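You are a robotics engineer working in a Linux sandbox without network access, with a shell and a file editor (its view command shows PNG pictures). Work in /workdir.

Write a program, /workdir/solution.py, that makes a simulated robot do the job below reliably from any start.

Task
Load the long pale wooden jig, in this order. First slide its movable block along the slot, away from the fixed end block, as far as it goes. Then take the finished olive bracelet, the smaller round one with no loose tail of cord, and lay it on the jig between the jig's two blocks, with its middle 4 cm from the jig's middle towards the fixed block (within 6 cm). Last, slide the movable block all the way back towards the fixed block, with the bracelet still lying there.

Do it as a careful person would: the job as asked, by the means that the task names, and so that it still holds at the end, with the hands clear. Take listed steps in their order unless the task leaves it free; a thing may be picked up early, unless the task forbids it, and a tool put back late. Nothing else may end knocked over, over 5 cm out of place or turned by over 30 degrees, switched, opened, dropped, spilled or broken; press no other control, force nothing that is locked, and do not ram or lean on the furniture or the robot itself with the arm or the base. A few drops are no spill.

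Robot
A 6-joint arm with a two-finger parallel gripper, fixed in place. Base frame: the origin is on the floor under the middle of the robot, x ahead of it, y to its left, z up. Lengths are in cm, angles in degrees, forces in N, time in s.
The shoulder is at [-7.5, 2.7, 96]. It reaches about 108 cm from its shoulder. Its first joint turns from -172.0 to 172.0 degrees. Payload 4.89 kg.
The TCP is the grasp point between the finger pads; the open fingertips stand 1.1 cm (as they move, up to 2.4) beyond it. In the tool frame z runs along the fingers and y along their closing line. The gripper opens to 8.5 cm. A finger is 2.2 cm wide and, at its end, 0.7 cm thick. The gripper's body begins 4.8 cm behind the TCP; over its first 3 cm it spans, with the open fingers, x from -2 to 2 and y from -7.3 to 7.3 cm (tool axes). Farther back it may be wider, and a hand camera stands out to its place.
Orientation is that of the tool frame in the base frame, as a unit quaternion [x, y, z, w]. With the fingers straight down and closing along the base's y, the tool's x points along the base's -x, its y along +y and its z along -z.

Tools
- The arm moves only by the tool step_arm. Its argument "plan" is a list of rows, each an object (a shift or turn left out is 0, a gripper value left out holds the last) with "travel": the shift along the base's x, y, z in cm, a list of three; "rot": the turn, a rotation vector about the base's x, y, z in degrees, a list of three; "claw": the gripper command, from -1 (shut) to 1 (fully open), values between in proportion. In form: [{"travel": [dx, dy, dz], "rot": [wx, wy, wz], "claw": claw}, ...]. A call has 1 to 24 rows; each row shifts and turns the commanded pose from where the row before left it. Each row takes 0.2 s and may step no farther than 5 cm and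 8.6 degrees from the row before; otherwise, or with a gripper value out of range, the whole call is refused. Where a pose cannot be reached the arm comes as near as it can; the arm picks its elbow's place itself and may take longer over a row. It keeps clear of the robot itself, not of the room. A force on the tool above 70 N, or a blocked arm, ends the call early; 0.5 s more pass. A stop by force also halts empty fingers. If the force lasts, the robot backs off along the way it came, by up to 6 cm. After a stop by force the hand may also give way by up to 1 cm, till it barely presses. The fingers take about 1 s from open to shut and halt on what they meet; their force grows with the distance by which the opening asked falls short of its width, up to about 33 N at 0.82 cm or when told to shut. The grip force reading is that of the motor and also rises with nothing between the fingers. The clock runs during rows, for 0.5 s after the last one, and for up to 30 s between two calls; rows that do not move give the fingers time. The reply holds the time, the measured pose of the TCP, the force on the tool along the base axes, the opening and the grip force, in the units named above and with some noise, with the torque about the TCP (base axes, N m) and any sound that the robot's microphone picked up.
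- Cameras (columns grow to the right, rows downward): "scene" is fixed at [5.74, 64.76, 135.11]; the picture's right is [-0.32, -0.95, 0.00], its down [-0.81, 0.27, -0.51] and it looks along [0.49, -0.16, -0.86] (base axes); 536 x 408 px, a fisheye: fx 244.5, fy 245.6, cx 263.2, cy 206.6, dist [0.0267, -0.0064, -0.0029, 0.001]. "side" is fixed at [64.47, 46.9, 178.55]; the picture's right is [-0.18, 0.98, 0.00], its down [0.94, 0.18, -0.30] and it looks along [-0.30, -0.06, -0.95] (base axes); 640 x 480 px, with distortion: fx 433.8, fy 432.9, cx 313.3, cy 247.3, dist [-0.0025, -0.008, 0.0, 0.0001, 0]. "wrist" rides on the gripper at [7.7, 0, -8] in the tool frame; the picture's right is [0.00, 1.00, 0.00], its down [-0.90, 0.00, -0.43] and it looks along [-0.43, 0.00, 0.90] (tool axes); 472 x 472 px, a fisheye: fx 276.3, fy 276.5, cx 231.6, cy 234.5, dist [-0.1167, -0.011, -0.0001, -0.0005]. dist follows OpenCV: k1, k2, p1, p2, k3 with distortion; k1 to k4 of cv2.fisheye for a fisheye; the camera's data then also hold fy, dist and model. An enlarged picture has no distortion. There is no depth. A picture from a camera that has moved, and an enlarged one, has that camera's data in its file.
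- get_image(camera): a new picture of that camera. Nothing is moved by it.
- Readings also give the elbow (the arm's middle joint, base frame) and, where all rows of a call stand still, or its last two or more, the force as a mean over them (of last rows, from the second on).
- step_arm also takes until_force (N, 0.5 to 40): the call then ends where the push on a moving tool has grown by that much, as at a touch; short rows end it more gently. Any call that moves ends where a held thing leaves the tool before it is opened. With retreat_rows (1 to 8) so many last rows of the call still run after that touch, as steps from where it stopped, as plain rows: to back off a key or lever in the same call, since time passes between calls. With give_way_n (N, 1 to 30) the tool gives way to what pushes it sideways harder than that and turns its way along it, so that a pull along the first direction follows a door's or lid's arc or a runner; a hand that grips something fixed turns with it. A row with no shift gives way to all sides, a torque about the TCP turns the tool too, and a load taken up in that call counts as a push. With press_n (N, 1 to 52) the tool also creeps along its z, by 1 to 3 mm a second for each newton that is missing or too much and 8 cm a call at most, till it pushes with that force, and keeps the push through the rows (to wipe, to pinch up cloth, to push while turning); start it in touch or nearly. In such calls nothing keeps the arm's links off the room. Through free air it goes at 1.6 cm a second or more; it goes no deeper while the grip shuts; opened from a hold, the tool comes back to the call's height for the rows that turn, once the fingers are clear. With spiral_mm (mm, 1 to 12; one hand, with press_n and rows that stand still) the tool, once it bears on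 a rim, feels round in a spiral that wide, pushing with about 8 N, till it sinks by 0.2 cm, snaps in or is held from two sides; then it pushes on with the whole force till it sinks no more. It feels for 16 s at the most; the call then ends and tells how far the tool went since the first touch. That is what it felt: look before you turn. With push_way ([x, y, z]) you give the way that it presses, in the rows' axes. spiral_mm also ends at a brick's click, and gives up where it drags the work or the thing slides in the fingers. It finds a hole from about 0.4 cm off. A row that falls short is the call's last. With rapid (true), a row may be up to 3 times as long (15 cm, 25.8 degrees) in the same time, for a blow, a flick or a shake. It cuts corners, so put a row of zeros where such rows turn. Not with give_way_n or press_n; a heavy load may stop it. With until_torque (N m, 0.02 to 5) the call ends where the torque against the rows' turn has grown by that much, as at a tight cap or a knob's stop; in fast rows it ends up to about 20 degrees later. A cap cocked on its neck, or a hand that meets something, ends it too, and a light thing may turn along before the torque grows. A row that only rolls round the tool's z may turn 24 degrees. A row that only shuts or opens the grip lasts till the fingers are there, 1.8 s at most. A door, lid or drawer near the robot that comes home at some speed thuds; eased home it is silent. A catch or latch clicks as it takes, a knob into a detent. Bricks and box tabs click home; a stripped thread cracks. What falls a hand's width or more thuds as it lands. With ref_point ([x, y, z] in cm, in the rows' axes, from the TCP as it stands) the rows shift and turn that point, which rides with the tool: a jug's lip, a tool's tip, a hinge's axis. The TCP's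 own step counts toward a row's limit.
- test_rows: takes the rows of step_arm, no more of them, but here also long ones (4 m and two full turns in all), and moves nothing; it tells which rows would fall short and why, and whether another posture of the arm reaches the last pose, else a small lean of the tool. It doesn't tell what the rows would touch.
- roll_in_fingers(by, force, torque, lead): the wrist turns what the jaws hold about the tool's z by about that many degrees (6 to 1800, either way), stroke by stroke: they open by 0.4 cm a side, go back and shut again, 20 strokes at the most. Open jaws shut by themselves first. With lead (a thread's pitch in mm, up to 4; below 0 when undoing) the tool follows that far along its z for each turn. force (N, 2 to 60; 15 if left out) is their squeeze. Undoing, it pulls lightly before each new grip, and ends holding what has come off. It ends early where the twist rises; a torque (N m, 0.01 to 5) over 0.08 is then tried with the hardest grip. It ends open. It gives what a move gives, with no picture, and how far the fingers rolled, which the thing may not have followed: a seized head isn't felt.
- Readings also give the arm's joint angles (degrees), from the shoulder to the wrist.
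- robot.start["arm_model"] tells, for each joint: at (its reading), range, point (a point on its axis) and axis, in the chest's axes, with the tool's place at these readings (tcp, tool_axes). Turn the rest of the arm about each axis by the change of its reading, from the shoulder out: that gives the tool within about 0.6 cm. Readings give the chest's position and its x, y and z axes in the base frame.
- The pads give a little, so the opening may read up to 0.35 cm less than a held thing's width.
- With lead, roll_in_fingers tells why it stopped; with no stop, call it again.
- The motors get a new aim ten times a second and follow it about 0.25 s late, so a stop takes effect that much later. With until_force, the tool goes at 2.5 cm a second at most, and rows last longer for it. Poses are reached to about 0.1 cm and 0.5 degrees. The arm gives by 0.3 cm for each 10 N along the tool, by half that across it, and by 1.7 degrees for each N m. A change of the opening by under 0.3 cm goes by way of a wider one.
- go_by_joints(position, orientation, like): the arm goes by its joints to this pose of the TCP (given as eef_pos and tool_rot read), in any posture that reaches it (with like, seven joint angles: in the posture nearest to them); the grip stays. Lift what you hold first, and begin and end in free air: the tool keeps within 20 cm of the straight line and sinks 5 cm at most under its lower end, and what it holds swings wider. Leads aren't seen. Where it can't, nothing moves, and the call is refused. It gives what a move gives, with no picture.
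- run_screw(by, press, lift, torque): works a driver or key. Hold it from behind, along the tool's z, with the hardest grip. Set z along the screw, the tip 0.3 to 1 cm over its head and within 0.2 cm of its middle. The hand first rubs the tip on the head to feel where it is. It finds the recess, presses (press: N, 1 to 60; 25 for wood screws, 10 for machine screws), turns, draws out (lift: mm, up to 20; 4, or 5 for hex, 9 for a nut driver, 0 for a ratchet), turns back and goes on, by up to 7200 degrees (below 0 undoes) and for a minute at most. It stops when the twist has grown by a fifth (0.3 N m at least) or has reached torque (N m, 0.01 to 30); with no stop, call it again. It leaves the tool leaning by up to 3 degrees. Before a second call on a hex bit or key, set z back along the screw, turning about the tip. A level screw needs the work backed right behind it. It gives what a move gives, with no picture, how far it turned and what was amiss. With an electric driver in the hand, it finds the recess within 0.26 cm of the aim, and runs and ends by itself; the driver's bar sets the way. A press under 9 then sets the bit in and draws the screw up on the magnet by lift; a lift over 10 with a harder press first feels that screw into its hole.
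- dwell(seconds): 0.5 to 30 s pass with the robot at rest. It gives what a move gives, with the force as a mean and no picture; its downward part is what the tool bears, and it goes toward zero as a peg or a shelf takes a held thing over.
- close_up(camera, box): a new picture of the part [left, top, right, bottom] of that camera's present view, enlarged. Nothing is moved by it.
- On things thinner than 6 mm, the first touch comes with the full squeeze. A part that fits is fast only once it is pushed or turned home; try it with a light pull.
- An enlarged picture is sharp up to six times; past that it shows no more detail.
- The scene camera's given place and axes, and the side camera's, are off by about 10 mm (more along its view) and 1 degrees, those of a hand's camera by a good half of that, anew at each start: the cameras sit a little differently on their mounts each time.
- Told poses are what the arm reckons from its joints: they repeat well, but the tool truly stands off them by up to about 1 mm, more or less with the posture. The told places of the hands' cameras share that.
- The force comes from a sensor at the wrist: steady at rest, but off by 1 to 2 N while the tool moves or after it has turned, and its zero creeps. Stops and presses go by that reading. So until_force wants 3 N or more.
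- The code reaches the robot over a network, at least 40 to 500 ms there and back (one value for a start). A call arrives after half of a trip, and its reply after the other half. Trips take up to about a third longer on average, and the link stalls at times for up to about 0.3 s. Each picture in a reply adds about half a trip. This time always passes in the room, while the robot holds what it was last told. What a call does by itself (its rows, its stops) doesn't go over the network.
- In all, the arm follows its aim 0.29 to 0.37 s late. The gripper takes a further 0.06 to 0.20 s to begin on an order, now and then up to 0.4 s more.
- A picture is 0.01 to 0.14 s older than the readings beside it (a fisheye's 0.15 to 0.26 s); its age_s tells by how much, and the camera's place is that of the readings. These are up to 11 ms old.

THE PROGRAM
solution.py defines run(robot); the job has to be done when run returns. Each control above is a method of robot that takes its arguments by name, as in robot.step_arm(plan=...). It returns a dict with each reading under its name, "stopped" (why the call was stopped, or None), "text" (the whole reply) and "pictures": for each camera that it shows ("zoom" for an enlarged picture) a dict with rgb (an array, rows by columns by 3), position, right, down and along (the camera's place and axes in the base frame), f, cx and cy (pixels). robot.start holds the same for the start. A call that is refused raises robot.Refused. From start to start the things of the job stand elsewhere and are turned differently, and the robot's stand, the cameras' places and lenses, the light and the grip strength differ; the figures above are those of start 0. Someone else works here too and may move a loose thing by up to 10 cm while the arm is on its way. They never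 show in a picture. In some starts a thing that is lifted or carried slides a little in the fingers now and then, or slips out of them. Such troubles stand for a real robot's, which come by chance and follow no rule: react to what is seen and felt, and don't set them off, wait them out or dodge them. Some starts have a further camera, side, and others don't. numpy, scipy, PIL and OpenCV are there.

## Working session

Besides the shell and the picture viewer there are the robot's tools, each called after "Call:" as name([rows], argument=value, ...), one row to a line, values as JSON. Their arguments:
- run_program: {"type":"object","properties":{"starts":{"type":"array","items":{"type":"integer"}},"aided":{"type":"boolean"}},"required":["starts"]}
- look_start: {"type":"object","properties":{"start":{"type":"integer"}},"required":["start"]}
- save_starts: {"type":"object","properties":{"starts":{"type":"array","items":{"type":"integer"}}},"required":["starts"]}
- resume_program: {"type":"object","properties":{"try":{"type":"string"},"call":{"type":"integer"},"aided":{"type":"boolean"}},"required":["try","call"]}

Start 0 reads:
time: 0.0
eef_pos: [1.82, 48.02, 109.94]
tool_rot: [0.0, 1.0, 0.0, 0.0]
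contact_force: [0.0, 0.0, 0.0]
moment: [0.0, 0.0, 0.0]
grip_width: 8.51
grasp_force: 0.0
joint angles: [78.8, -3.6, 0.0, 99.9, 96.3, 90.0, 78.8]
elbow: [4.81, -2.51, 138.42]
chest position: [0.01, -0.0, 96.01]
chest axes: [[1.0, 0.0, 0.0], [0.0, 1.0, 0.0], [0.0, 0.0, 1.0]]
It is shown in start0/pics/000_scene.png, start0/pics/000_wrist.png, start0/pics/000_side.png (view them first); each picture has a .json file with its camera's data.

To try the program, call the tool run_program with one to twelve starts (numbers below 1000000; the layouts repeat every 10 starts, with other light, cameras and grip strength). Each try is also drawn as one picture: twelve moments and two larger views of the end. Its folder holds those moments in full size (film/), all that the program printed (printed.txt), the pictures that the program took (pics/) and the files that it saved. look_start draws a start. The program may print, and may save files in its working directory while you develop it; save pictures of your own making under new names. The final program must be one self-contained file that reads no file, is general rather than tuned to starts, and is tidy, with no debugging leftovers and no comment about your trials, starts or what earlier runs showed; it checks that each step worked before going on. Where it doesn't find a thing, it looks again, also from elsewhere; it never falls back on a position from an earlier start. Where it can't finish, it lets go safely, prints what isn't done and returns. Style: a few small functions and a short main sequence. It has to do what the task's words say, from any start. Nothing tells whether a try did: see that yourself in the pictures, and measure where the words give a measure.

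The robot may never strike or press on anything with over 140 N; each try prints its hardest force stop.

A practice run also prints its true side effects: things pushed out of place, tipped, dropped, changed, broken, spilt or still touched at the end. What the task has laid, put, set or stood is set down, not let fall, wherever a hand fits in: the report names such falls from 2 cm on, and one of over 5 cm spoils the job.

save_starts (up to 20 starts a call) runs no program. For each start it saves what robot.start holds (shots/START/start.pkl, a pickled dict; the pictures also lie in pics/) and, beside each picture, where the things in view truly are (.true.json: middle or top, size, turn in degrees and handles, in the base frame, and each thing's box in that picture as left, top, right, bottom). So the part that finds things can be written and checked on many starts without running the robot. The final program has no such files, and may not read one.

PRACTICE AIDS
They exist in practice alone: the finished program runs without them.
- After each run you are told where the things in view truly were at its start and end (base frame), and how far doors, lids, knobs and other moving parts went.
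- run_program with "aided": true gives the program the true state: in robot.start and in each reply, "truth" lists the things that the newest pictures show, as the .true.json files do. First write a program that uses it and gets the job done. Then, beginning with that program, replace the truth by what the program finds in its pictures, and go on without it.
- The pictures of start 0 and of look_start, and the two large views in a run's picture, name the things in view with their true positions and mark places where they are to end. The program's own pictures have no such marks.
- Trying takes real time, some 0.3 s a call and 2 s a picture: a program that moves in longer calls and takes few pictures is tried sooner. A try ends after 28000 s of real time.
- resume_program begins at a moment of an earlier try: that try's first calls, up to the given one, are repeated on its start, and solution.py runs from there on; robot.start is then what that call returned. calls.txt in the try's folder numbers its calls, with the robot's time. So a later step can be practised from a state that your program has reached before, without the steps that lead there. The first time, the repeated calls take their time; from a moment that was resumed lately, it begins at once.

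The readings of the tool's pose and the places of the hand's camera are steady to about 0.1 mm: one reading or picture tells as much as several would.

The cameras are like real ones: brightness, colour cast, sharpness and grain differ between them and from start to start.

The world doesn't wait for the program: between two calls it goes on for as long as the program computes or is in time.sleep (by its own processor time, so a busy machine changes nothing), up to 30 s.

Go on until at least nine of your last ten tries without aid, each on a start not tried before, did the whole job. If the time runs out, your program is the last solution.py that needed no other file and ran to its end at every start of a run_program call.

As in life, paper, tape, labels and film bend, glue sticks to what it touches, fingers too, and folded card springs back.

```bash
cd /workdir; ls -laR . | head -50; cat start0/pics/*.json
```

```text
.:
total 16
drwxr-xr-x  4 agent agent 4096 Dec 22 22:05 .
drwxr-xr-x 22 root  root  4096 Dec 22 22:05 ..
drwxr-xr-x  2 agent agent 4096 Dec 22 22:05 pics
drwxr-xr-x  3 agent agent 4096 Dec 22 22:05 start0

./pics:
total 8
drwxr-xr-x 2 agent agent 4096 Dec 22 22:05 .
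drwxr-xr-x 4 agent agent 4096 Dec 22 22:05 ..

./start0:
total 12
drwxr-xr-x 3 agent agent 4096 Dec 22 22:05 .
drwxr-xr-x 4 agent agent 4096 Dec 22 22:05 ..
drwxr-xr-x 2 agent agent 4096 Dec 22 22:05 pics

./start0/pics:
total 1088
drwxr-xr-x 2 agent agent   4096 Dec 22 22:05 .
drwxr-xr-x 3 agent agent   4096 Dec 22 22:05 ..
-rw-r--r-- 1 agent agent    272 Jan  1  1970 000_scene.json
-rw-r--r-- 1 agent agent 314037 Jan  1  1970 000_scene.png
-rw-r--r-- 1 agent agent    270 Jan  1  1970 000_side.json
-rw-r--r-- 1 agent agent 455129 Jan  1  1970 000_side.png
-rw-r--r-- 1 agent agent    271 Jan  1  1970 000_wrist.json
-rw-r--r-- 1 agent agent 318338 Jan  1  1970 000_wrist.png
{"position": [5.74, 64.76, 135.11], "right": [-0.3194, -0.9476, 0.0], "down": [-0.8133, 0.2742, -0.5132], "along": [0.4863, -0.1639, -0.8583], "f": 244.5, "cx": 263.2, "cy": 206.6, "fy": 245.6, "dist": [0.0267, -0.0064, -0.0029, 0.001], "model": "fisheye", "age_s": 0.186}{"position": [64.47, 46.9, 178.55], "right": [-0.1844, 0.9828, 0.0], "down": [0.9369, 0.1758, -0.3021], "along": [-0.2969, -0.0557, -0.9533], "f": 433.8, "cx": 313.3, "cy": 247.3, "fy": 432.9, "dist": [-0.0025, -0.008, 0.0, 0.0001, 0], "model": "radial", "age_s": 0.083}{"position": [-5.85, 47.96, 117.88], "right": [0.0001, 1.0, 0.0004], "down": [0.9034, -0.0002, 0.4289], "along": [0.4289, 0.0004, -0.9034], "f": 276.3, "cx": 231.6, "cy": 234.5, "fy": 276.5, "dist": [-0.1167, -0.011, -0.0001, -0.0005], "model": "fisheye", "age_s": 0.222}
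```

View /workdir/start0/pics/000_scene.png

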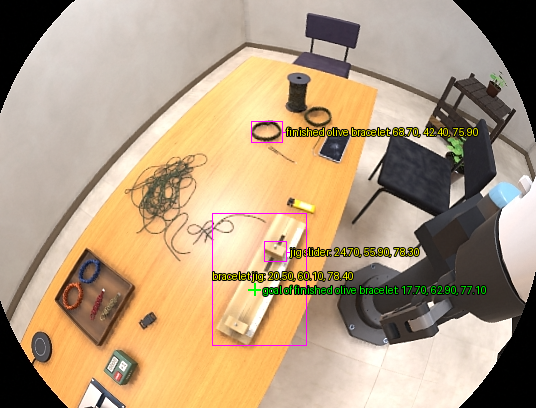

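View /workdir/start0/pics/000_wrist.png

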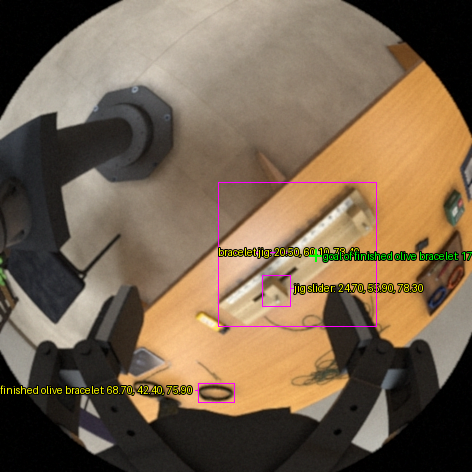

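View /workdir/start0/pics/000_side.png

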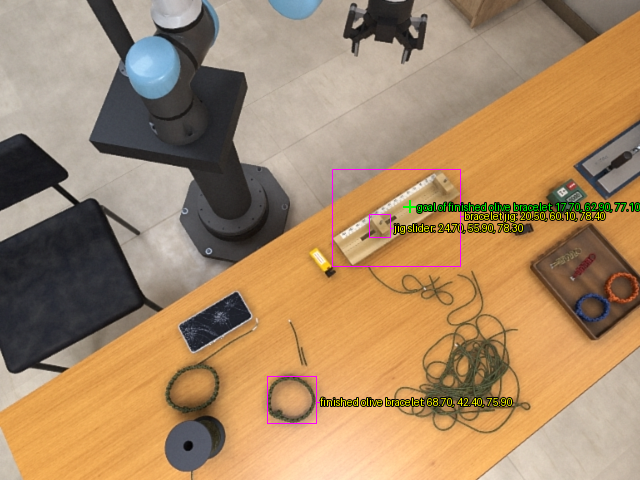

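Call:
save_starts(starts=[0,1,2,3,4,5,6,7,8,9,10,11,12,13,14,15,16,17,18,19])

```text
shots/0: start.pkl, pics/000_scene.true.json, pics/000_wrist.true.json, pics/000_side.true.json
shots/1: start.pkl, pics/000_scene.true.json, pics/000_wrist.true.json, pics/000_side.true.json
shots/2: start.pkl, pics/000_scene.true.json, pics/000_wrist.true.json, pics/000_side.true.json
shots/3: start.pkl, pics/000_scene.true.json, pics/000_wrist.true.json, pics/000_side.true.json
shots/4: start.pkl, pics/000_scene.true.json, pics/000_wrist.true.json, pics/000_side.true.json
shots/5: start.pkl, pics/000_scene.true.json, pics/000_wrist.true.json, pics/000_side.true.json
shots/6: start.pkl, pics/000_scene.true.json, pics/000_wrist.true.json, pics/000_side.true.json
shots/7: start.pkl, pics/000_scene.true.json, pics/000_wrist.true.json, pics/000_side.true.json
shots/8: start.pkl, pics/000_scene.true.json, pics/000_wrist.true.json, pics/000_side.true.json
shots/9: start.pkl, pics/000_scene.true.json, pics/000_wrist.true.json, pics/000_side.true.json
shots/10: start.pkl, pics/000_scene.true.json, pics/000_wrist.true.json, pics/000_side.true.json
shots/11: start.pkl, pics/000_scene.true.json, pics/000_wrist.true.json, pics/000_side.true.json
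shots/12: start.pkl, pics/000_scene.true.json, pics/000_wrist.true.json, pics/000_side.true.json
shots/13: start.pkl, pics/000_scene.true.json, pics/000_wrist.true.json, pics/000_side.true.json
shots/14: start.pkl, pics/000_scene.true.json, pics/000_wrist.true.json, pics/000_side.true.json
shots/15: start.pkl, pics/000_scene.true.json, pics/000_wrist.true.json, pics/000_side.true.json
shots/16: start.pkl, pics/000_scene.true.json, pics/000_wrist.true.json, pics/000_side.true.json
shots/17: start.pkl, pics/000_scene.true.json, pics/000_wrist.true.json, pics/000_side.true.json
shots/18: start.pkl, pics/000_scene.true.json, pics/000_wrist.true.json, pics/000_side.true.json
shots/19: start.pkl, pics/000_scene.true.json, pics/000_wrist.true.json, pics/000_side.true.json
```

```bash
cd /workdir; ls -R shots/0 shots/1; cat shots/0/pics/*.true.json; python3 -c "
import pickle
s=pickle.load(open('shots/0/start.pkl','rb'))
for k,v in s.items():
    if k=='pictures':
        for c,p in v.items():
            print(c,{a:(b if a!='rgb' else b.shape) for a,b in p.items()})
    else: print(k,repr(v))
"; nproc; free -g; python3 -c "import cv2,scipy,numpy;print(cv2.__version__,scipy.__version__,numpy.__version__)"; pip list 2>/dev/null
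```

```text
shots/0:
pics
start.pkl

shots/0/pics:
000_scene.json
000_scene.png
000_scene.true.json
000_side.json
000_side.png
000_side.true.json
000_wrist.json
000_wrist.png
000_wrist.true.json

shots/1:
pics
start.pkl

shots/1/pics:
000_scene.json
000_scene.png
000_scene.true.json
000_side.json
000_side.png
000_side.true.json
000_wrist.json
000_wrist.png
000_wrist.true.json
{"time_s": 0.0, "things": [{"name": "jig slider", "centre": [24.7, 55.9, 78.3], "handles": [[24.7, 55.9, 78.7]], "moves": "slides", "axis": [0.71, -0.71, 0.0], "now": 4.0, "shut_open": [0.0, 8.0], "box": [264, 241, 286, 261]}, {"name": "finished olive bracelet", "centre": [68.7, 42.4, 75.9], "size": [11.0, 11.0, 2.2], "yaw": 52.0, "tilt": 0, "foot_top_z": [74.8, 77.0], "box": [251, 121, 282, 142]}, {"name": "bracelet jig", "centre": [20.5, 60.1, 78.4], "size": [34.0, 8.4, 6.8], "yaw": -45.0, "tilt": 0, "foot_top_z": [75.0, 81.8], "box": [212, 213, 306, 345]}]}{"time_s": 0.0, "things": [{"name": "jig slider", "centre": [24.7, 55.9, 78.3], "handles": [[24.7, 55.9, 78.7]], "moves": "slides", "axis": [0.71, -0.71, 0.0], "now": 4.0, "shut_open": [0.0, 8.0], "box": [369, 214, 390, 237]}, {"name": "finished olive bracelet", "centre": [68.7, 42.4, 75.9], "size": [11.0, 11.0, 2.2], "yaw": 52.0, "tilt": 0, "foot_top_z": [74.8, 77.0], "box": [267, 376, 316, 423]}, {"name": "bracelet jig", "centre": [20.5, 60.1, 78.4], "size": [34.0, 8.4, 6.8], "yaw": -45.0, "tilt": 0, "foot_top_z": [75.0, 81.8], "box": [332, 169, 460, 266]}]}{"time_s": 0.0, "things": [{"name": "jig slider", "centre": [24.7, 55.9, 78.3], "handles": [[24.7, 55.9, 78.7]], "moves": "slides", "axis": [0.71, -0.71, 0.0], "now": 4.0, "shut_open": [0.0, 8.0], "box": [262, 275, 290, 306]}, {"name": "finished olive bracelet", "centre": [68.7, 42.4, 75.9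], "size": [11.0, 11.0, 2.2], "yaw": 52.0, "tilt": 0, "foot_top_z": [74.8, 77.0], "box": [198, 383, 234, 402]}, {"name": "bracelet jig", "centre": [20.5, 60.1, 78.4], "size": [34.0, 8.4, 6.8], "yaw": -45.0, "tilt": 0, "foot_top_z": [75.0, 81.8], "box": [218, 182, 376, 326]}]}stopped None
text 'time: 0.0\neef_pos: [1.82, 48.02, 109.94]\ntool_rot: [0.0, 1.0, 0.0, 0.0]\ncontact_force: [0.0, 0.0, 0.0]\nmoment: [0.0, 0.0, 0.0]\ngrip_width: 8.51\ngrasp_force: 0.0\njoint angles: [78.8, -3.6, 0.0, 99.9, 96.3, 90.0, 78.8]\nelbow: [4.81, -2.51, 138.42]\nchest position: [0.01, -0.0, 96.01]\nchest axes: [[1.0, 0.0, 0.0], [0.0, 1.0, 0.0], [0.0, 0.0, 1.0]]'
time 0.0
eef_pos [1.82, 48.02, 109.94]
tool_rot [0.0, 1.0, 0.0, 0.0]
contact_force [0.0, 0.0, 0.0]
moment [0.0, 0.0, 0.0]
grip_width 8.51
grasp_force 0.0
joint angles [78.8, -3.6, 0.0, 99.9, 96.3, 90.0, 78.8]
elbow [4.81, -2.51, 138.42]
chest position [0.01, -0.0, 96.01]
chest axes [[1.0, 0.0, 0.0], [0.0, 1.0, 0.0], [0.0, 0.0, 1.0]]
scene {'position': array([  5.74,  64.76, 135.11]), 'right': array([-0.3194, -0.9476,  0.    ]), 'down': array([-0.8133,  0.2742, -0.5132]), 'along': array([ 0.4863, -0.1639, -0.8583]), 'f': 244.5, 'cx': 263.2, 'cy': 206.6, 'fy': 245.6, 'dist': array([ 0.0267, -0.0064, -0.0029,  0.001 ]), 'model': 'fisheye', 'age_s': 0.186, 'rgb': (408, 536, 3)}
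wrist {'position': array([ -5.85,  47.96, 117.88]), 'right': array([1.e-04, 1.e+00, 4.e-04]), 'down': array([ 9.034e-01, -2.000e-04,  4.289e-01]), 'along': array([ 4.289e-01,  4.000e-04, -9.034e-01]), 'f': 276.3, 'cx': 231.6, 'cy': 234.5, 'fy': 276.5, 'dist': array([-1.167e-01, -1.100e-02, -1.000e-04, -5.000e-04]), 'model': 'fisheye', 'age_s': 0.222, 'rgb': (472, 472, 3)}
side {'position': array([ 64.47,  46.9 , 178.55]), 'right': array([-0.1844,  0.9828,  0.    ]), 'down': array([ 0.9369,  0.1758, -0.3021]), 'along': array([-0.2969, -0.0557, -0.9533]), 'f': 433.8, 'cx': 313.3, 'cy': 247.3, 'fy': 432.9, 'dist': array([-0.0025, -0.008 ,  0.    ,  0.0001,  0.    ]), 'model': 'radial', 'age_s': 0.083, 'rgb': (480, 640, 3)}
arm_model {'at': [78.84, -3.64, 0.0, 99.9, 96.29, 90.01, 78.83], 'range': [[-170.0, 170.0], [-95.0, 112.0], [0.0, 0.0], [2.0, 164.0], [-66.0, 273.0], [-170.0, 170.0], [-175.0, 175.0]], 'point': [[6.0, 0.0, 0.0], [-7.54, 2.67, 0.0], [-7.54, 2.67, 0.0], [4.79, -2.51, 42.41], [12.33, 35.72, 38.14], [-0.13, 38.18, 38.14], [1.81, 47.99, 28.15]], 'axis': [[0.0, 0.0, 1.0], [-0.9811, 0.1936, 0.0], [0.0, 0.0, 0.0], [-0.9811, 0.1936, 0.0], [0.9811, -0.1936, 0.0], [-0.1936, -0.9811, -0.0005], [0.0002, 0.0005, -1.0]], 'slides': [False, False, False, False, False, False, False], 'tcp': [1.82, 48.0, 13.94], 'tool_axes': [[-1.0, -0.0001, -0.0002], [-0.0001, 1.0, 0.0005], [0.0002, 0.0005, -1.0]]}
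2
               total        used        free      shared  buff/cache   available
Mem:               3           0           3           0           0           3
Swap:              0           0           0
4.12.0 1.16.1 2.3.5
```

```bash
cd /workdir; python3 -c "
import pickle,json
for i in range(20):
    s=pickle.load(open(f'shots/{i}/start.pkl','rb'))
    print(i,s['eef_pos'],s['tool_rot'],s['chest position'],[(c,p['position'],p['rgb'].shape) for c,p in s['pictures'].items()])
    d={}
    for c in ['scene','wrist','side']:
        try:
            t=json.load(open(f'shots/{i}/pics/000_{c}.true.json'))
        except Exception as e: print(e); continue
        print('   ',c,json.dumps(t)[:900]) if c=='scene' else None
"
```

```text
0 [1.82, 48.02, 109.94] [0.0, 1.0, 0.0, 0.0] [0.01, -0.0, 96.01] [('scene', array([  5.74,  64.76, 135.11]), (408, 536, 3)), ('wrist', array([ -5.85,  47.96, 117.88]), (472, 472, 3)), ('side', array([ 64.47,  46.9 , 178.55]), (480, 640, 3))]
    scene {"time_s": 0.0, "things": [{"name": "jig slider", "centre": [24.7, 55.9, 78.3], "handles": [[24.7, 55.9, 78.7]], "moves": "slides", "axis": [0.71, -0.71, 0.0], "now": 4.0, "shut_open": [0.0, 8.0], "box": [264, 241, 286, 261]}, {"name": "finished olive bracelet", "centre": [68.7, 42.4, 75.9], "size": [11.0, 11.0, 2.2], "yaw": 52.0, "tilt": 0, "foot_top_z": [74.8, 77.0], "box": [251, 121, 282, 142]}, {"name": "bracelet jig", "centre": [20.5, 60.1, 78.4], "size": [34.0, 8.4, 6.8], "yaw": -45.0, "tilt": 0, "foot_top_z": [75.0, 81.8], "box": [212, 213, 306, 345]}]}
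1 [32.5, 32.83, 101.92] [0.0, 1.0, 0.0, 0.0] [0.0, -0.01, 96.0] [('scene', array([  6.06,  50.65, 135.56]), (408, 536, 3)), ('wrist', array([ 24.79,  32.82, 109.85]), (472, 472, 3)), ('side', array([ 65.46,  58.26, 182.02]), (480, 640, 3))]
    scene {"time_s": 0.0, "things": [{"name": "jig slider", "centre": [24.7, 62.9, 78.3], "handles": [[24.7, 62.9, 78.7]], "moves": "slides", "axis": [0.71, -0.71, 0.0], "now": 4.0, "shut_open": [0.0, 8.0], "box": [261, 348, 276, 372]}, {"name": "finished olive bracelet", "centre": [72.1, 47.5, 75.9], "size": [11.0, 11.0, 2.2], "yaw": -176.0, "tilt": 0, "foot_top_z": [74.8, 77.0], "box": [363, 252, 393, 280]}, {"name": "bracelet jig", "centre": [20.5, 67.2, 78.4], "size": [34.0, 8.4, 6.8], "yaw": -45.0, "tilt": 0, "foot_top_z": [75.0, 81.8], "box": [164, 333, 319, 397]}, {"name": "yellow lighter", "centre": [35.9, 50.8, 75.6], "size": [8.0, 2.4, 1.2], "yaw": -132.0, "tilt": 0, "foot_top_z": [75.0, 76.1], "box": [320, 335, 345, 366]}, {"name": "cracked phone", "centre": [54.9, 28.7, 75.4], "size": [16.3, 7.9, 0.9], "yaw": -47.0, "tilt": 0, "foot_top_z": [75.0, 75.9], "box": [390, 303, 447, 346]}, {
2 [20.35, 43.26, 100.44] [0.0, 1.0, 0.0, 0.0] [0.01, -0.01, 96.0] [('scene', array([  4.42, -64.22, 151.24]), (408, 536, 3)), ('wrist', array([ 12.63,  43.23, 108.39]), (472, 472, 3)), ('side', array([  8.5 ,  78.24, 178.9 ]), (480, 640, 3))]
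    scene {"time_s": 0.0, "things": [{"name": "jig slider", "centre": [24.7, 62.9, 78.3], "handles": [[24.7, 62.9, 78.7]], "moves": "slides", "axis": [0.71, -0.71, 0.0], "now": 4.0, "shut_open": [0.0, 8.0], "box": [424, 162, 435, 171]}, {"name": "finished olive bracelet", "centre": [71.9, 51.9, 75.9], "size": [11.0, 11.0, 2.2], "yaw": -84.0, "tilt": 0, "foot_top_z": [74.8, 77.0], "box": [486, 214, 501, 233]}, {"name": "bracelet jig", "centre": [20.5, 67.2, 78.4], "size": [34.0, 8.4, 6.8], "yaw": -45.0, "tilt": 0, "foot_top_z": [75.0, 81.8], "box": [401, 139, 444, 187]}, {"name": "yellow lighter", "centre": [35.9, 50.8, 75.6], "size": [8.0, 2.4, 1.2], "yaw": -132.0, "tilt": 0, "foot_top_z": [75.0, 76.1], "box": [436, 189, 448, 196]}, {"name": "length of olive paracord", "centre": [37.4, 70.9, 75.2], "corners": [[35.7, 78.3, 75.6], [33.9, 79.6, 75.2], [34.5, 62.0, 75.2], [36.7, 63.9, 75.2]], "top_z"
3 [52.27, 20.47, 108.97] [0.001, 1.0, 0.001, 0.0] [0.0, -0.01, 95.99] [('scene', array([ 21.22,  50.73, 135.33]), (408, 536, 3)), ('wrist', array([ 44.52,  20.43, 116.86]), (472, 472, 3)), ('side', array([ 16.52,  82.14, 180.75]), (480, 640, 3))]
    scene {"time_s": 0.0, "things": [{"name": "jig slider", "centre": [24.7, 62.9, 78.3], "handles": [[24.7, 62.9, 78.7]], "moves": "slides", "axis": [0.71, -0.71, 0.0], "now": 4.0, "shut_open": [0.0, 8.0], "box": [308, 371, 336, 386]}, {"name": "finished olive bracelet", "centre": [76.4, 47.5, 75.9], "size": [11.0, 11.0, 2.2], "yaw": 144.0, "tilt": 0, "foot_top_z": [74.8, 77.0]}, {"name": "bracelet jig", "centre": [20.5, 67.2, 78.4], "size": [34.0, 8.4, 6.8], "yaw": -45.0, "tilt": 0, "foot_top_z": [75.0, 81.8], "box": [288, 285, 364, 431]}, {"name": "cracked phone", "centre": [54.9, 28.7, 75.4], "size": [16.3, 7.9, 0.9], "yaw": -47.0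, "tilt": 0, "foot_top_z": [75.0, 75.9]}, {"name": "bracelet tail", "centre": [59.3, 33.0, 75.2], "corners": [[65.8, 26.5, 75.4], [53.4, 38.4, 75.2], [52.3, 38.0, 75.2], [65.8, 26.5, 75.4]], "top_z": 75.4}, {"name": "olive bracelet with the bare white core", "centre":
4 [51.18, 28.05, 103.5] [0.0, 1.0, 0.0, 0.0] [-0.0, 0.01, 95.99] [('scene', array([  5.21,  50.96, 135.25]), (408, 536, 3)), ('wrist', array([ 43.45,  28.08, 111.41]), (472, 472, 3)), ('side', array([ 37.37,  64.06, 185.14]), (480, 640, 3))]
    scene {"time_s": 0.0, "things": [{"name": "jig slider", "centre": [14.6, 71.9, 78.3], "handles": [[14.6, 71.9, 78.7]], "moves": "slides", "axis": [0.68, -0.74, 0.0], "now": 4.0, "shut_open": [0.0, 8.0], "box": [274, 276, 293, 299]}, {"name": "finished olive bracelet", "centre": [66.0, 58.9, 75.9], "size": [11.0, 11.0, 2.2], "yaw": -31.0, "tilt": 0, "foot_top_z": [74.8, 77.0], "box": [433, 263, 467, 301]}, {"name": "bracelet jig", "centre": [10.5, 76.3, 78.4], "size": [34.0, 8.4, 6.8], "yaw": -47.0, "tilt": 0, "foot_top_z": [75.0, 81.8], "box": [205, 234, 331, 327]}, {"name": "cracked phone", "centre": [54.9, 28.7, 75.4], "size": [16.3, 7.9, 0.9], "yaw": -47.0, "tilt": 0, "foot_top_z": [75.0, 75.9], "box": [420, 341, 504, 431]}, {"name": "bracelet tail", "centre": [59.3, 33.0, 75.2], "corners": [[65.8, 26.5, 75.4], [53.4, 38.4, 75.2], [52.3, 38.0, 75.2], [65.8, 26.5, 75.4]], "top_z": 75.4, "box
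5 [-10.84, 46.65, 100.34] [-0.001, 1.0, 0.0, 0.0] [0.0, -0.01, 96.01] [('scene', array([ 39.55,  64.27, 151.15]), (408, 536, 3)), ('wrist', array([-18.54,  46.58, 108.24]), (472, 472, 3)), ('side', array([  5.54,  52.76, 183.04]), (480, 640, 3))]
    scene {"time_s": 0.0, "things": [{"name": "jig slider", "centre": [28.3, 59.4, 78.3], "handles": [[28.3, 59.4, 78.7]], "moves": "slides", "axis": [0.71, -0.71, 0.0], "now": 4.0, "shut_open": [0.0, 8.0], "box": [281, 310, 293, 329]}, {"name": "finished olive bracelet", "centre": [70.3, 57.6, 75.9], "size": [11.0, 11.0, 2.2], "yaw": -26.0, "tilt": 0, "foot_top_z": [74.8, 77.0], "box": [140, 362, 184, 404]}, {"name": "bracelet jig", "centre": [24.0, 63.6, 78.4], "size": [34.0, 8.4, 6.8], "yaw": -45.0, "tilt": 0, "foot_top_z": [75.0, 81.8], "box": [246, 296, 365, 350]}]}
6 [45.73, 31.2, 102.85] [0.0, 1.0, 0.001, 0.0] [-0.02, 0.0, 95.99] [('scene', array([  5.06,  49.67, 150.93]), (408, 536, 3)), ('wrist', array([ 38.05,  31.28, 110.77]), (472, 472, 3)), ('side', array([  8.42,  62.15, 178.94]), (480, 640, 3))]
    scene {"time_s": 0.0, "things": [{"name": "jig slider", "centre": [24.7, 70.0, 78.3], "handles": [[24.7, 70.0, 78.7]], "moves": "slides", "axis": [0.71, -0.71, 0.0], "now": 4.0, "shut_open": [0.0, 8.0], "box": [175, 305, 196, 325]}, {"name": "finished olive bracelet", "centre": [67.9, 62.3, 75.9], "size": [11.0, 11.0, 2.2], "yaw": -114.0, "tilt": 0, "foot_top_z": [74.8, 77.0], "box": [71, 242, 95, 276]}, {"name": "bracelet jig", "centre": [20.5, 74.3, 78.4], "size": [34.0, 8.4, 6.8], "yaw": -45.0, "tilt": 0, "foot_top_z": [75.0, 81.8], "box": [156, 276, 244, 379]}, {"name": "cracked phone", "centre": [54.9, 35.8, 75.4], "size": [16.3, 7.9, 0.9], "yaw": -47.0, "tilt": 0, "foot_top_z": [75.0, 75.9], "box": [110, 169, 145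, 218]}, {"name": "bracelet tail", "centre": [59.2, 40.1, 75.2], "corners": [[65.8, 33.6, 75.4], [53.4, 45.5, 75.2], [52.2, 45.0, 75.2], [65.8, 33.6, 75.4]], "top_z": 75.4, "box"
7 [-17.95, 53.1, 108.56] [0.0, 1.0, 0.0, 0.0] [0.01, -0.0, 95.99] [('scene', array([ 23.09, -48.97, 136.28]), (408, 536, 3)), ('wrist', array([-25.7 ,  53.12, 116.5 ]), (472, 472, 3)), ('side', array([ 44.1 ,  55.96, 188.6 ]), (480, 640, 3))]
    scene {"time_s": 0.0, "things": [{"name": "jig slider", "centre": [21.2, 59.4, 78.3], "handles": [[21.2, 59.4, 78.7]], "moves": "slides", "axis": [0.71, -0.71, 0.0], "now": 4.0, "shut_open": [0.0, 8.0], "box": [68, 319, 83, 336]}, {"name": "finished olive bracelet", "centre": [70.4, 45.0, 75.9], "size": [11.0, 11.0, 2.2], "yaw": 9.0, "tilt": 0, "foot_top_z": [74.8, 77.0], "box": [173, 309, 194, 326]}, {"name": "bracelet jig", "centre": [17.0, 63.6, 78.4], "size": [34.0, 8.4, 6.8], "yaw": -45.0, "tilt": 0, "foot_top_z": [75.0, 81.8], "box": [34, 309, 104, 350]}]}
8 [-9.43, 55.42, 103.01] [-0.001, 1.0, 0.001, 0.0] [-0.02, -0.0, 96.02] [('scene', array([  5.41,  65.8 , 151.18]), (408, 536, 3)), ('wrist', array([-17.11,  55.38, 110.92]), (472, 472, 3)), ('side', array([ 19.7 ,  73.52, 181.  ]), (480, 640, 3))]
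    scene {"time_s": 0.0, "things": [{"name": "jig slider", "centre": [24.7, 62.9, 78.3], "handles": [[24.7, 62.9, 78.7]], "moves": "slides", "axis": [0.71, -0.71, 0.0], "now": 4.0, "shut_open": [0.0, 8.0], "box": [319, 329, 334, 348]}, {"name": "finished olive bracelet", "centre": [68.0, 45.6, 75.9], "size": [11.0, 11.0, 2.2], "yaw": 42.0, "tilt": 0, "foot_top_z": [74.8, 77.0], "box": [427, 288, 460, 326]}, {"name": "bracelet jig", "centre": [20.5, 67.2, 78.4], "size": [34.0, 8.4, 6.8], "yaw": -45.0, "tilt": 0, "foot_top_z": [75.0, 81.8], "box": [246, 301, 366, 366]}]}
9 [8.84, 48.57, 103.85] [0.0, 1.0, 0.0, 0.0] [0.02, 0.01, 96.01] [('scene', array([ 39.56,  64.13, 151.25]), (408, 536, 3)), ('wrist', array([  1.16,  48.49, 111.76]), (472, 472, 3)), ('side', array([ 58.17,  63.85, 181.68]), (480, 640, 3))]
    scene {"time_s": 0.0, "things": [{"name": "jig slider", "centre": [24.7, 62.9, 78.3], "handles": [[24.7, 62.9, 78.7]], "moves": "slides", "axis": [0.71, -0.71, 0.0], "now": 4.0, "shut_open": [0.0, 8.0], "box": [301, 344, 315, 363]}, {"name": "finished olive bracelet", "centre": [71.3, 46.9, 75.9], "size": [11.0, 11.0, 2.2], "yaw": -38.0, "tilt": 0, "foot_top_z": [74.8, 77.0], "box": [122, 347, 165, 389]}, {"name": "bracelet jig", "centre": [20.5, 67.2, 78.4], "size": [34.0, 8.4, 6.8], "yaw": -45.0, "tilt": 0, "foot_top_z": [75.0, 81.8], "box": [266, 322, 388, 392]}, {"name": "yellow lighter", "centre": [35.9, 50.8, 75.6], "size": [8.0, 2.4, 1.2], "yaw": -132.0, "tilt": 0, "foot_top_z": [75.0, 76.1], "box": [247, 325, 261, 350]}, {"name": "lighter button", "centre": [37.8, 53.9, 75.5], "moves": "slides", "axis": [-0.66, -0.75, 0.0], "now": -0.0, "shut_open": [0.0, 0.4]}]}
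10 [35.81, 53.65, 100.35] [0.0, 1.0, 0.0, 0.0] [-0.0, -0.0, 95.99] [('scene', array([ 39.07, -64.07, 135.65]), (408, 536, 3)), ('wrist', array([ 28.14,  53.69, 108.27]), (472, 472, 3)), ('side', array([ 45.02,  70.68, 180.36]), (480, 640, 3))]
    scene {"time_s": 0.0, "things": [{"name": "jig slider", "centre": [24.7, 55.9, 78.3], "handles": [[24.7, 55.9, 78.7]], "moves": "slides", "axis": [0.71, -0.71, 0.0], "now": 4.0, "shut_open": [0.0, 8.0], "box": [405, 208, 415, 218]}, {"name": "finished olive bracelet", "centre": [68.7, 42.4, 75.9], "size": [11.0, 11.0, 2.2], "yaw": 52.0, "tilt": 0, "foot_top_z": [74.8, 77.0], "box": [471, 254, 493, 278]}, {"name": "bracelet jig", "centre": [20.5, 60.1, 78.4], "size": [34.0, 8.4, 6.8], "yaw": -45.0, "tilt": 0, "foot_top_z": [75.0, 81.8], "box": [384, 190, 426, 232]}, {"name": "lighter button", "centre": [37.8, 46.8, 75.5], "moves": "slides", "axis": [-0.66, -0.75, 0.0], "now": -0.0, "shut_open": [0.0, 0.4]}, {"name": "yellow lighter", "centre": [35.9, 43.7, 75.6], "size": [8.0, 2.4, 1.2], "yaw": -132.0, "tilt": 0, "foot_top_z": [75.0, 76.1], "box": [415, 234, 430, 240]}, {"name": "length of oliv
11 [47.86, 32.28, 103.01] [-0.001, 1.0, 0.0, -0.001] [0.0, 0.0, 96.0] [('scene', array([ 21.42, -49.01, 135.42]), (408, 536, 3)), ('wrist', array([ 40.22,  32.28, 110.93]), (472, 472, 3)), ('side', array([ 53.72,  21.98, 178.89]), (480, 640, 3))]
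    scene {"time_s": 0.0, "things": [{"name": "jig slider", "centre": [24.7, 62.9, 78.3], "handles": [[24.7, 62.9, 78.7]], "moves": "slides", "axis": [0.71, -0.71, 0.0], "now": 4.0, "shut_open": [0.0, 8.0], "box": [382, 166, 395, 178]}, {"name": "finished olive bracelet", "centre": [72.1, 47.5, 75.9], "size": [11.0, 11.0, 2.2], "yaw": -176.0, "tilt": 0, "foot_top_z": [74.8, 77.0], "box": [464, 221, 485, 240]}, {"name": "bracelet jig", "centre": [20.5, 67.2, 78.4], "size": [34.0, 8.4, 6.8], "yaw": -45.0, "tilt": 0, "foot_top_z": [75.0, 81.8], "box": [356, 146, 407, 193]}, {"name": "cracked phone", "centre": [54.9, 28.7, 75.4], "size": [16.3, 7.9, 0.9], "yaw": -47.0, "tilt": 0, "foot_top_z": [75.0, 75.9], "box": [424, 228, 464, 268]}, {"name": "bracelet tail", "centre": [59.2, 33.1, 75.2], "corners": [[65.8, 26.5, 75.4], [53.4, 38.4, 75.2], [52.3, 38.0, 75.2], [65.8, 26.5, 75.4]], "top_z": 75.4, "bo
12 [12.3, 42.17, 104.08] [0.001, 1.0, 0.0, 0.0] [0.0, 0.0, 95.99] [('scene', array([ 40.02, -48.59, 135.86]), (408, 536, 3)), ('wrist', array([  4.56,  42.18, 112.03]), (472, 472, 3)), ('side', array([ 68.47,  62.63, 180.4 ]), (480, 640, 3))]
    scene {"time_s": 0.0, "things": [{"name": "jig slider", "centre": [24.7, 62.9, 78.3], "handles": [[24.7, 62.9, 78.7]], "moves": "slides", "axis": [0.71, -0.71, 0.0], "now": 4.0, "shut_open": [0.0, 8.0], "box": [228, 223, 238, 235]}, {"name": "finished olive bracelet", "centre": [71.9, 51.9, 75.9], "size": [11.0, 11.0, 2.2], "yaw": -84.0, "tilt": 0, "foot_top_z": [74.8, 77.0], "box": [318, 235, 341, 250]}, {"name": "bracelet jig", "centre": [20.5, 67.2, 78.4], "size": [34.0, 8.4, 6.8], "yaw": -45.0, "tilt": 0, "foot_top_z": [75.0, 81.8], "box": [202, 212, 253, 246]}, {"name": "yellow lighter", "centre": [35.9, 50.8, 75.6], "size": [8.0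, 2.4, 1.2], "yaw": -132.0, "tilt": 0, "foot_top_z": [75.0, 76.1], "box": [247, 242, 262, 251]}]}
13 [48.82, 24.54, 106.26] [0.001, 1.0, 0.0, 0.0] [-0.02, 0.01, 95.99] [('scene', array([ 21.86,  65.  , 150.89]), (408, 536, 3)), ('wrist', array([ 41.17,  24.53, 114.22]), (472, 472, 3)), ('side', array([ 22.5 ,  87.24, 180.28]), (480, 640, 3))]
    scene {"time_s": 0.0, "things": [{"name": "jig slider", "centre": [24.7, 62.9, 78.3], "handles": [[24.7, 62.9, 78.7]], "moves": "slides", "axis": [0.71, -0.71, 0.0], "now": 4.0, "shut_open": [0.0, 8.0], "box": [249, 236, 267, 253]}, {"name": "finished olive bracelet", "centre": [76.4, 47.5, 75.9], "size": [11.0, 11.0, 2.2], "yaw": 144.0, "tilt": 0, "foot_top_z": [74.8, 77.0], "box": [198, 376, 230, 404]}, {"name": "bracelet jig", "centre": [20.5, 67.2, 78.4], "size": [34.0, 8.4, 6.8], "yaw": -45.0, "tilt": 0, "foot_top_z": [75.0, 81.8], "box": [223, 179, 322, 279]}, {"name": "cracked phone", "centre": [54.9, 28.7, 75.4], "size": [16.3, 7.9, 0.9], "yaw": -47.0, "tilt": 0, "foot_top_z": [75.0, 75.9], "box": [132, 305, 183, 356]}, {"name": "bracelet tail", "centre": [59.3, 33.0, 75.2], "corners": [[65.8, 26.5, 75.4], [53.4, 38.4, 75.2], [52.3, 38.0, 75.2], [65.8, 26.5, 75.4]], "top_z": 75.4, "box
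14 [30.01, 51.43, 104.33] [-0.001, 1.0, 0.0, 0.0] [0.0, 0.01, 96.01] [('scene', array([  5.  ,  65.48, 150.97]), (408, 536, 3)), ('wrist', array([ 22.36,  51.39, 112.25]), (472, 472, 3)), ('side', array([ -9.81,  70.48, 214.13]), (480, 640, 3))]
    scene {"time_s": 0.0, "things": [{"name": "jig slider", "centre": [14.6, 71.9, 78.3], "handles": [[14.6, 71.9, 78.7]], "moves": "slides", "axis": [0.68, -0.74, 0.0], "now": 4.0, "shut_open": [0.0, 8.0], "box": [284, 254, 302, 271]}, {"name": "finished olive bracelet", "centre": [65.9, 59.0, 75.9], "size": [11.0, 11.0, 2.2], "yaw": -31.0, "tilt": 0, "foot_top_z": [74.8, 77.0], "box": [418, 274, 448, 307]}, {"name": "bracelet jig", "centre": [10.5, 76.3, 78.4], "size": [34.0, 8.4, 6.8], "yaw": -47.0, "tilt": 0, "foot_top_z": [75.0, 81.8], "box": [233, 203, 328, 300]}, {"name": "yellow lighter", "centre": [35.9, 50.8, 75.6], "size": [8.0, 2.4, 1.2], "yaw": -132.0, "tilt": 0, "foot_top_z": [75.0, 76.1], "box": [348, 317, 369, 339]}, {"name": "length of olive paracord", "centre": [37.4, 70.9, 75.2], "corners": [[35.7, 78.3, 75.6], [33.9, 79.6, 75.2], [34.4, 62.0, 75.2], [36.6, 64.0, 75.2]], "top_z"
15 [48.44, 27.87, 106.0] [0.0, 1.0, 0.0, 0.0] [0.03, 0.0, 96.01] [('scene', array([ 40.78, -64.23, 151.37]), (408, 536, 3)), ('wrist', array([ 40.8 ,  27.87, 113.93]), (472, 472, 3)), ('side', array([ 16.69,  76.96, 178.42]), (480, 640, 3))]
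    scene {"time_s": 0.0, "things": [{"name": "jig slider", "centre": [28.3, 59.4, 78.3], "handles": [[28.3, 59.4, 78.7]], "moves": "slides", "axis": [0.71, -0.71, 0.0], "now": 4.0, "shut_open": [0.0, 8.0], "box": [79, 202, 88, 212]}, {"name": "finished olive bracelet", "centre": [70.3, 57.6, 75.9], "size": [11.0, 11.0, 2.2], "yaw": -26.0, "tilt": 0, "foot_top_z": [74.8, 77.0], "box": [140, 168, 158, 182]}, {"name": "bracelet jig", "centre": [24.0, 63.6, 78.4], "size": [34.0, 8.4, 6.8], "yaw": -45.0, "tilt": 0, "foot_top_z": [75.0, 81.8], "box": [54, 202, 104, 219]}, {"name": "cracked phone", "centre": [58.4, 25.2, 75.4], "size": [16.3, 7.9, 0.9], "yaw": -47.0, "tilt": 0, "foot_top_z": [75.0, 75.9], "box": [139, 208, 174, 221]}, {"name": "bracelet tail", "centre": [62.8, 29.5, 75.2], "corners": [[69.3, 23.0, 75.4], [56.9, 34.8, 75.2], [55.8, 34.4, 75.2], [69.3, 23.0, 75.4]], "top_z": 75.4}, {"name
16 [2.29, 43.16, 109.71] [0.0, 1.0, 0.0, 0.001] [-0.01, 0.0, 96.01] [('scene', array([ 40.41, -64.21, 151.18]), (408, 536, 3)), ('wrist', array([ -5.39,  43.13, 117.64]), (472, 472, 3)), ('side', array([ 41.95,  59.21, 186.07]), (480, 640, 3))]
    scene {"time_s": 0.0, "things": [{"name": "jig slider", "centre": [24.7, 70.0, 78.3], "handles": [[24.7, 70.0, 78.7]], "moves": "slides", "axis": [0.71, -0.71, 0.0], "now": 4.0, "shut_open": [0.0, 8.0], "box": [125, 117, 136, 129]}, {"name": "finished olive bracelet", "centre": [68.0, 62.3, 75.9], "size": [11.0, 11.0, 2.2], "yaw": -114.0, "tilt": 0, "foot_top_z": [74.8, 77.0], "box": [194, 102, 212, 115]}, {"name": "bracelet jig", "centre": [20.5, 74.2, 78.4], "size": [34.0, 8.4, 6.8], "yaw": -45.0, "tilt": 0, "foot_top_z": [75.0, 81.8], "box": [101, 110, 152, 138]}]}
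17 [23.82, 40.91, 103.64] [-0.001, 1.0, 0.001, 0.001] [0.0, -0.0, 96.01] [('scene', array([ 23.11,  64.09, 135.94]), (408, 536, 3)), ('wrist', array([ 16.16,  40.91, 111.53]), (472, 472, 3)), ('side', array([ 30.62,  64.91, 186.18]), (480, 640, 3))]
    scene {"time_s": 0.0, "things": [{"name": "jig slider", "centre": [21.2, 59.4, 78.3], "handles": [[21.2, 59.4, 78.7]], "moves": "slides", "axis": [0.71, -0.71, 0.0], "now": 4.0, "shut_open": [0.0, 8.0]}, {"name": "finished olive bracelet", "centre": [70.4, 45.0, 75.9], "size": [11.0, 11.0, 2.2], "yaw": 9.0, "tilt": 0, "foot_top_z": [74.8, 77.0], "box": [194, 337, 233, 366]}, {"name": "bracelet jig", "centre": [16.9, 63.6, 78.4], "size": [34.0, 8.4, 6.8], "yaw": -45.0, "tilt": 0, "foot_top_z": [75.0, 81.8], "box": [272, 464, 322, 491]}, {"name": "yellow lighter", "centre": [32.3, 47.3, 75.6], "size": [8.0, 2.4, 1.2], "yaw": -132.0, "tilt": 0, "foot_top_z": [75.0, 76.1], "box": [279, 441, 319, 454]}, {"name": "lighter button", "centre": [34.2, 50.4, 75.5], "moves": "slides", "axis": [-0.66, -0.75, 0.0], "now": -0.0, "shut_open": [0.0, 0.4], "box": [280, 449, 284, 454]}, {"name": "length of olive
18 [7.96, 51.32, 100.81] [0.001, 1.0, 0.0, -0.001] [0.02, 0.01, 96.01] [('scene', array([ 21.92,  50.44, 134.96]), (408, 536, 3)), ('wrist', array([  0.3 ,  51.37, 108.74]), (472, 472, 3)), ('side', array([ 47.38,  79.62, 178.17]), (480, 640, 3))]
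    scene {"time_s": 0.0, "things": [{"name": "jig slider", "centre": [24.7, 62.9, 78.3], "handles": [[24.7, 62.9, 78.7]], "moves": "slides", "axis": [0.71, -0.71, 0.0], "now": 4.0, "shut_open": [0.0, 8.0], "box": [267, 219, 290, 241]}, {"name": "finished olive bracelet", "centre": [68.0, 45.6, 75.9], "size": [11.0, 11.0, 2.2], "yaw": 42.0, "tilt": 0, "foot_top_z": [74.8, 77.0], "box": [402, 294, 440, 341]}, {"name": "bracelet jig", "centre": [20.5, 67.2, 78.4], "size": [34.0, 8.4, 6.8], "yaw": -45.0, "tilt": 0, "foot_top_z": [75.0, 81.8], "box": [215, 154, 318, 279]}, {"name": "yellow lighter", "centre": [35.9, 50.8, 75.6], "size": [8.0, 2.4, 1.2], "yaw": -132.0, "tilt": 0, "foot_top_z": [75.0, 76.1], "box": [299, 278, 330, 303]}, {"name": "lighter button", "centre": [37.8, 53.9, 75.5], "moves": "slides", "axis": [-0.66, -0.75, 0.0], "now": -0.0, "shut_open": [0.0, 0.4]}, {"name": "length of oliv
19 [55.32, 33.58, 99.98] [-0.001, 1.0, 0.0, 0.001] [0.02, 0.01, 95.99] [('scene', array([  5.88,  50.3 , 135.22]), (408, 536, 3)), ('wrist', array([ 47.65,  33.58, 107.87]), (472, 472, 3)), ('side', array([ 53.53,  37.88, 181.69]), (480, 640, 3))]
    scene {"time_s": 0.0, "things": [{"name": "jig slider", "centre": [24.7, 62.9, 78.3], "handles": [[24.7, 62.9, 78.7]], "moves": "slides", "axis": [0.71, -0.71, 0.0], "now": 4.0, "shut_open": [0.0, 8.0], "box": [232, 271, 249, 295]}, {"name": "finished olive bracelet", "centre": [71.3, 46.9, 75.9], "size": [11.0, 11.0, 2.2], "yaw": -38.0, "tilt": 0, "foot_top_z": [74.8, 77.0], "box": [317, 169, 343, 193]}, {"name": "bracelet jig", "centre": [20.5, 67.2, 78.4], "size": [34.0, 8.4, 6.8], "yaw": -45.0, "tilt": 0, "foot_top_z": [75.0, 81.8], "box": [152, 254, 287, 341]}, {"name": "cracked phone", "centre": [54.9, 28.7, 75.4], "size": [16.3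, 7.9, 0.9], "yaw": -47.0, "tilt": 0, "foot_top_z": [75.0, 75.9], "box": [351, 212, 400, 250]}, {"name": "bracelet tail", "centre": [59.3, 33.0, 75.2], "corners": [[65.8, 26.5, 75.4], [53.4, 38.4, 75.2], [52.3, 38.0, 75.2], [65.8, 26.5, 75.4]], "top_z": 75.4, "box
```

```bash
cd /workdir; mkdir -p my; python3 -c "
import pickle,json
for i in range(10):
    d={}
    for j in (i,i+10):
      for c in ['scene','wrist','side']:
        t=json.load(open(f'shots/{j}/pics/000_{c}.true.json'))
        for th in t['things']: d[th['name']]=th
    if i==1:
        for n,th in d.items(): print('   ',n,th['centre'],th.get('size'),th.get('yaw'))
    print(i,[(n[:14],d[n]['centre'][:2],d[n].get('yaw')) for n in d if 'bracelet' in n and 'tail' not in n and ('olive' in n or 'jig' in n) or 'spool' in n])
"
python3 -c "
import pickle,numpy as np,cv2
from PIL import Image
for name,rng in (('a',range(0,6)),('b',range(6,12))):
    ims=[pickle.load(open(f'/workdir/shots/{i}/start.pkl','rb'))['pictures']['side']['rgb'] for i in rng]
    Image.fromarray(np.vstack([np.hstack(ims[:3]),np.hstack(ims[3:])])).save(f'/workdir/my/side_{name}.png')
ims=[pickle.load(open(f'/workdir/shots/{i}/start.pkl','rb'))['pictures']['scene']['rgb'] for i in range(12)]
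Image.fromarray(np.vstack([np.hstack(ims[k:k+4]) for k in (0,4,8)])).save('/workdir/my/scene.png')
ims=[pickle.load(open(f'/workdir/shots/{i}/start.pkl','rb'))['pictures']['wrist']['rgb'] for i in range(12)]
Image.fromarray(np.vstack([np.hstack(ims[k:k+4]) for k in (0,4,8)])).save('/workdir/my/wrist.png')
"
```

```text
0 [('finished olive', [68.7, 42.4], 52.0), ('bracelet jig', [20.5, 60.1], -45.0)]
    jig slider [24.7, 62.9, 78.3] None None
    finished olive bracelet [72.1, 47.5, 75.9] [11.0, 11.0, 2.2] -176.0
    bracelet jig [20.5, 67.2, 78.4] [34.0, 8.4, 6.8] -45.0
    yellow lighter [35.9, 50.8, 75.6] [8.0, 2.4, 1.2] -132.0
    cracked phone [54.9, 28.7, 75.4] [16.3, 7.9, 0.9] -47.0
    bracelet tail [59.2, 33.1, 75.2] None None
    cord offcut [58.8, 50.7, 75.2] None None
    olive bracelet with the bare white core [70.5, 27.7, 76.0] [12.8, 10.6, 2.5] -45.0
    lighter button [37.8, 53.9, 75.5] None None
    olive spool [79.9, 32.8, 81.8] [9.0, 9.0, 13.6] -45.0
1 [('finished olive', [72.1, 47.5], -176.0), ('bracelet jig', [20.5, 67.2], -45.0), ('olive bracelet', [70.5, 27.7], -45.0), ('olive spool', [79.9, 32.8], -45.0)]
2 [('finished olive', [71.9, 51.9], -84.0), ('bracelet jig', [20.5, 67.2], -45.0)]
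3 [('finished olive', [76.4, 47.5], 144.0), ('bracelet jig', [20.5, 67.2], -45.0), ('olive bracelet', [70.5, 27.7], -45.0), ('olive spool', [79.9, 32.8], -45.0)]
4 [('finished olive', [65.9, 59.0], -31.0), ('bracelet jig', [10.5, 76.3], -47.0), ('olive bracelet', [70.5, 27.7], -45.0), ('olive spool', [79.9, 32.8], -45.0)]
5 [('finished olive', [70.3, 57.6], -26.0), ('bracelet jig', [24.0, 63.6], -45.0), ('olive bracelet', [74.0, 24.1], -45.0), ('olive spool', [83.4, 29.3], -45.0)]
6 [('finished olive', [68.0, 62.3], -114.0), ('bracelet jig', [20.5, 74.2], -45.0), ('olive bracelet', [70.5, 34.8], -45.0), ('olive spool', [79.9, 39.9], -45.0)]
7 [('finished olive', [70.4, 45.0], 9.0), ('bracelet jig', [16.9, 63.6], -45.0)]
8 [('finished olive', [68.0, 45.6], 42.0), ('bracelet jig', [20.5, 67.2], -45.0)]
9 [('finished olive', [71.3, 46.9], -38.0), ('bracelet jig', [20.5, 67.2], -45.0), ('olive bracelet', [70.5, 27.7], -45.0), ('olive spool', [79.9, 32.8], -45.0)]
```

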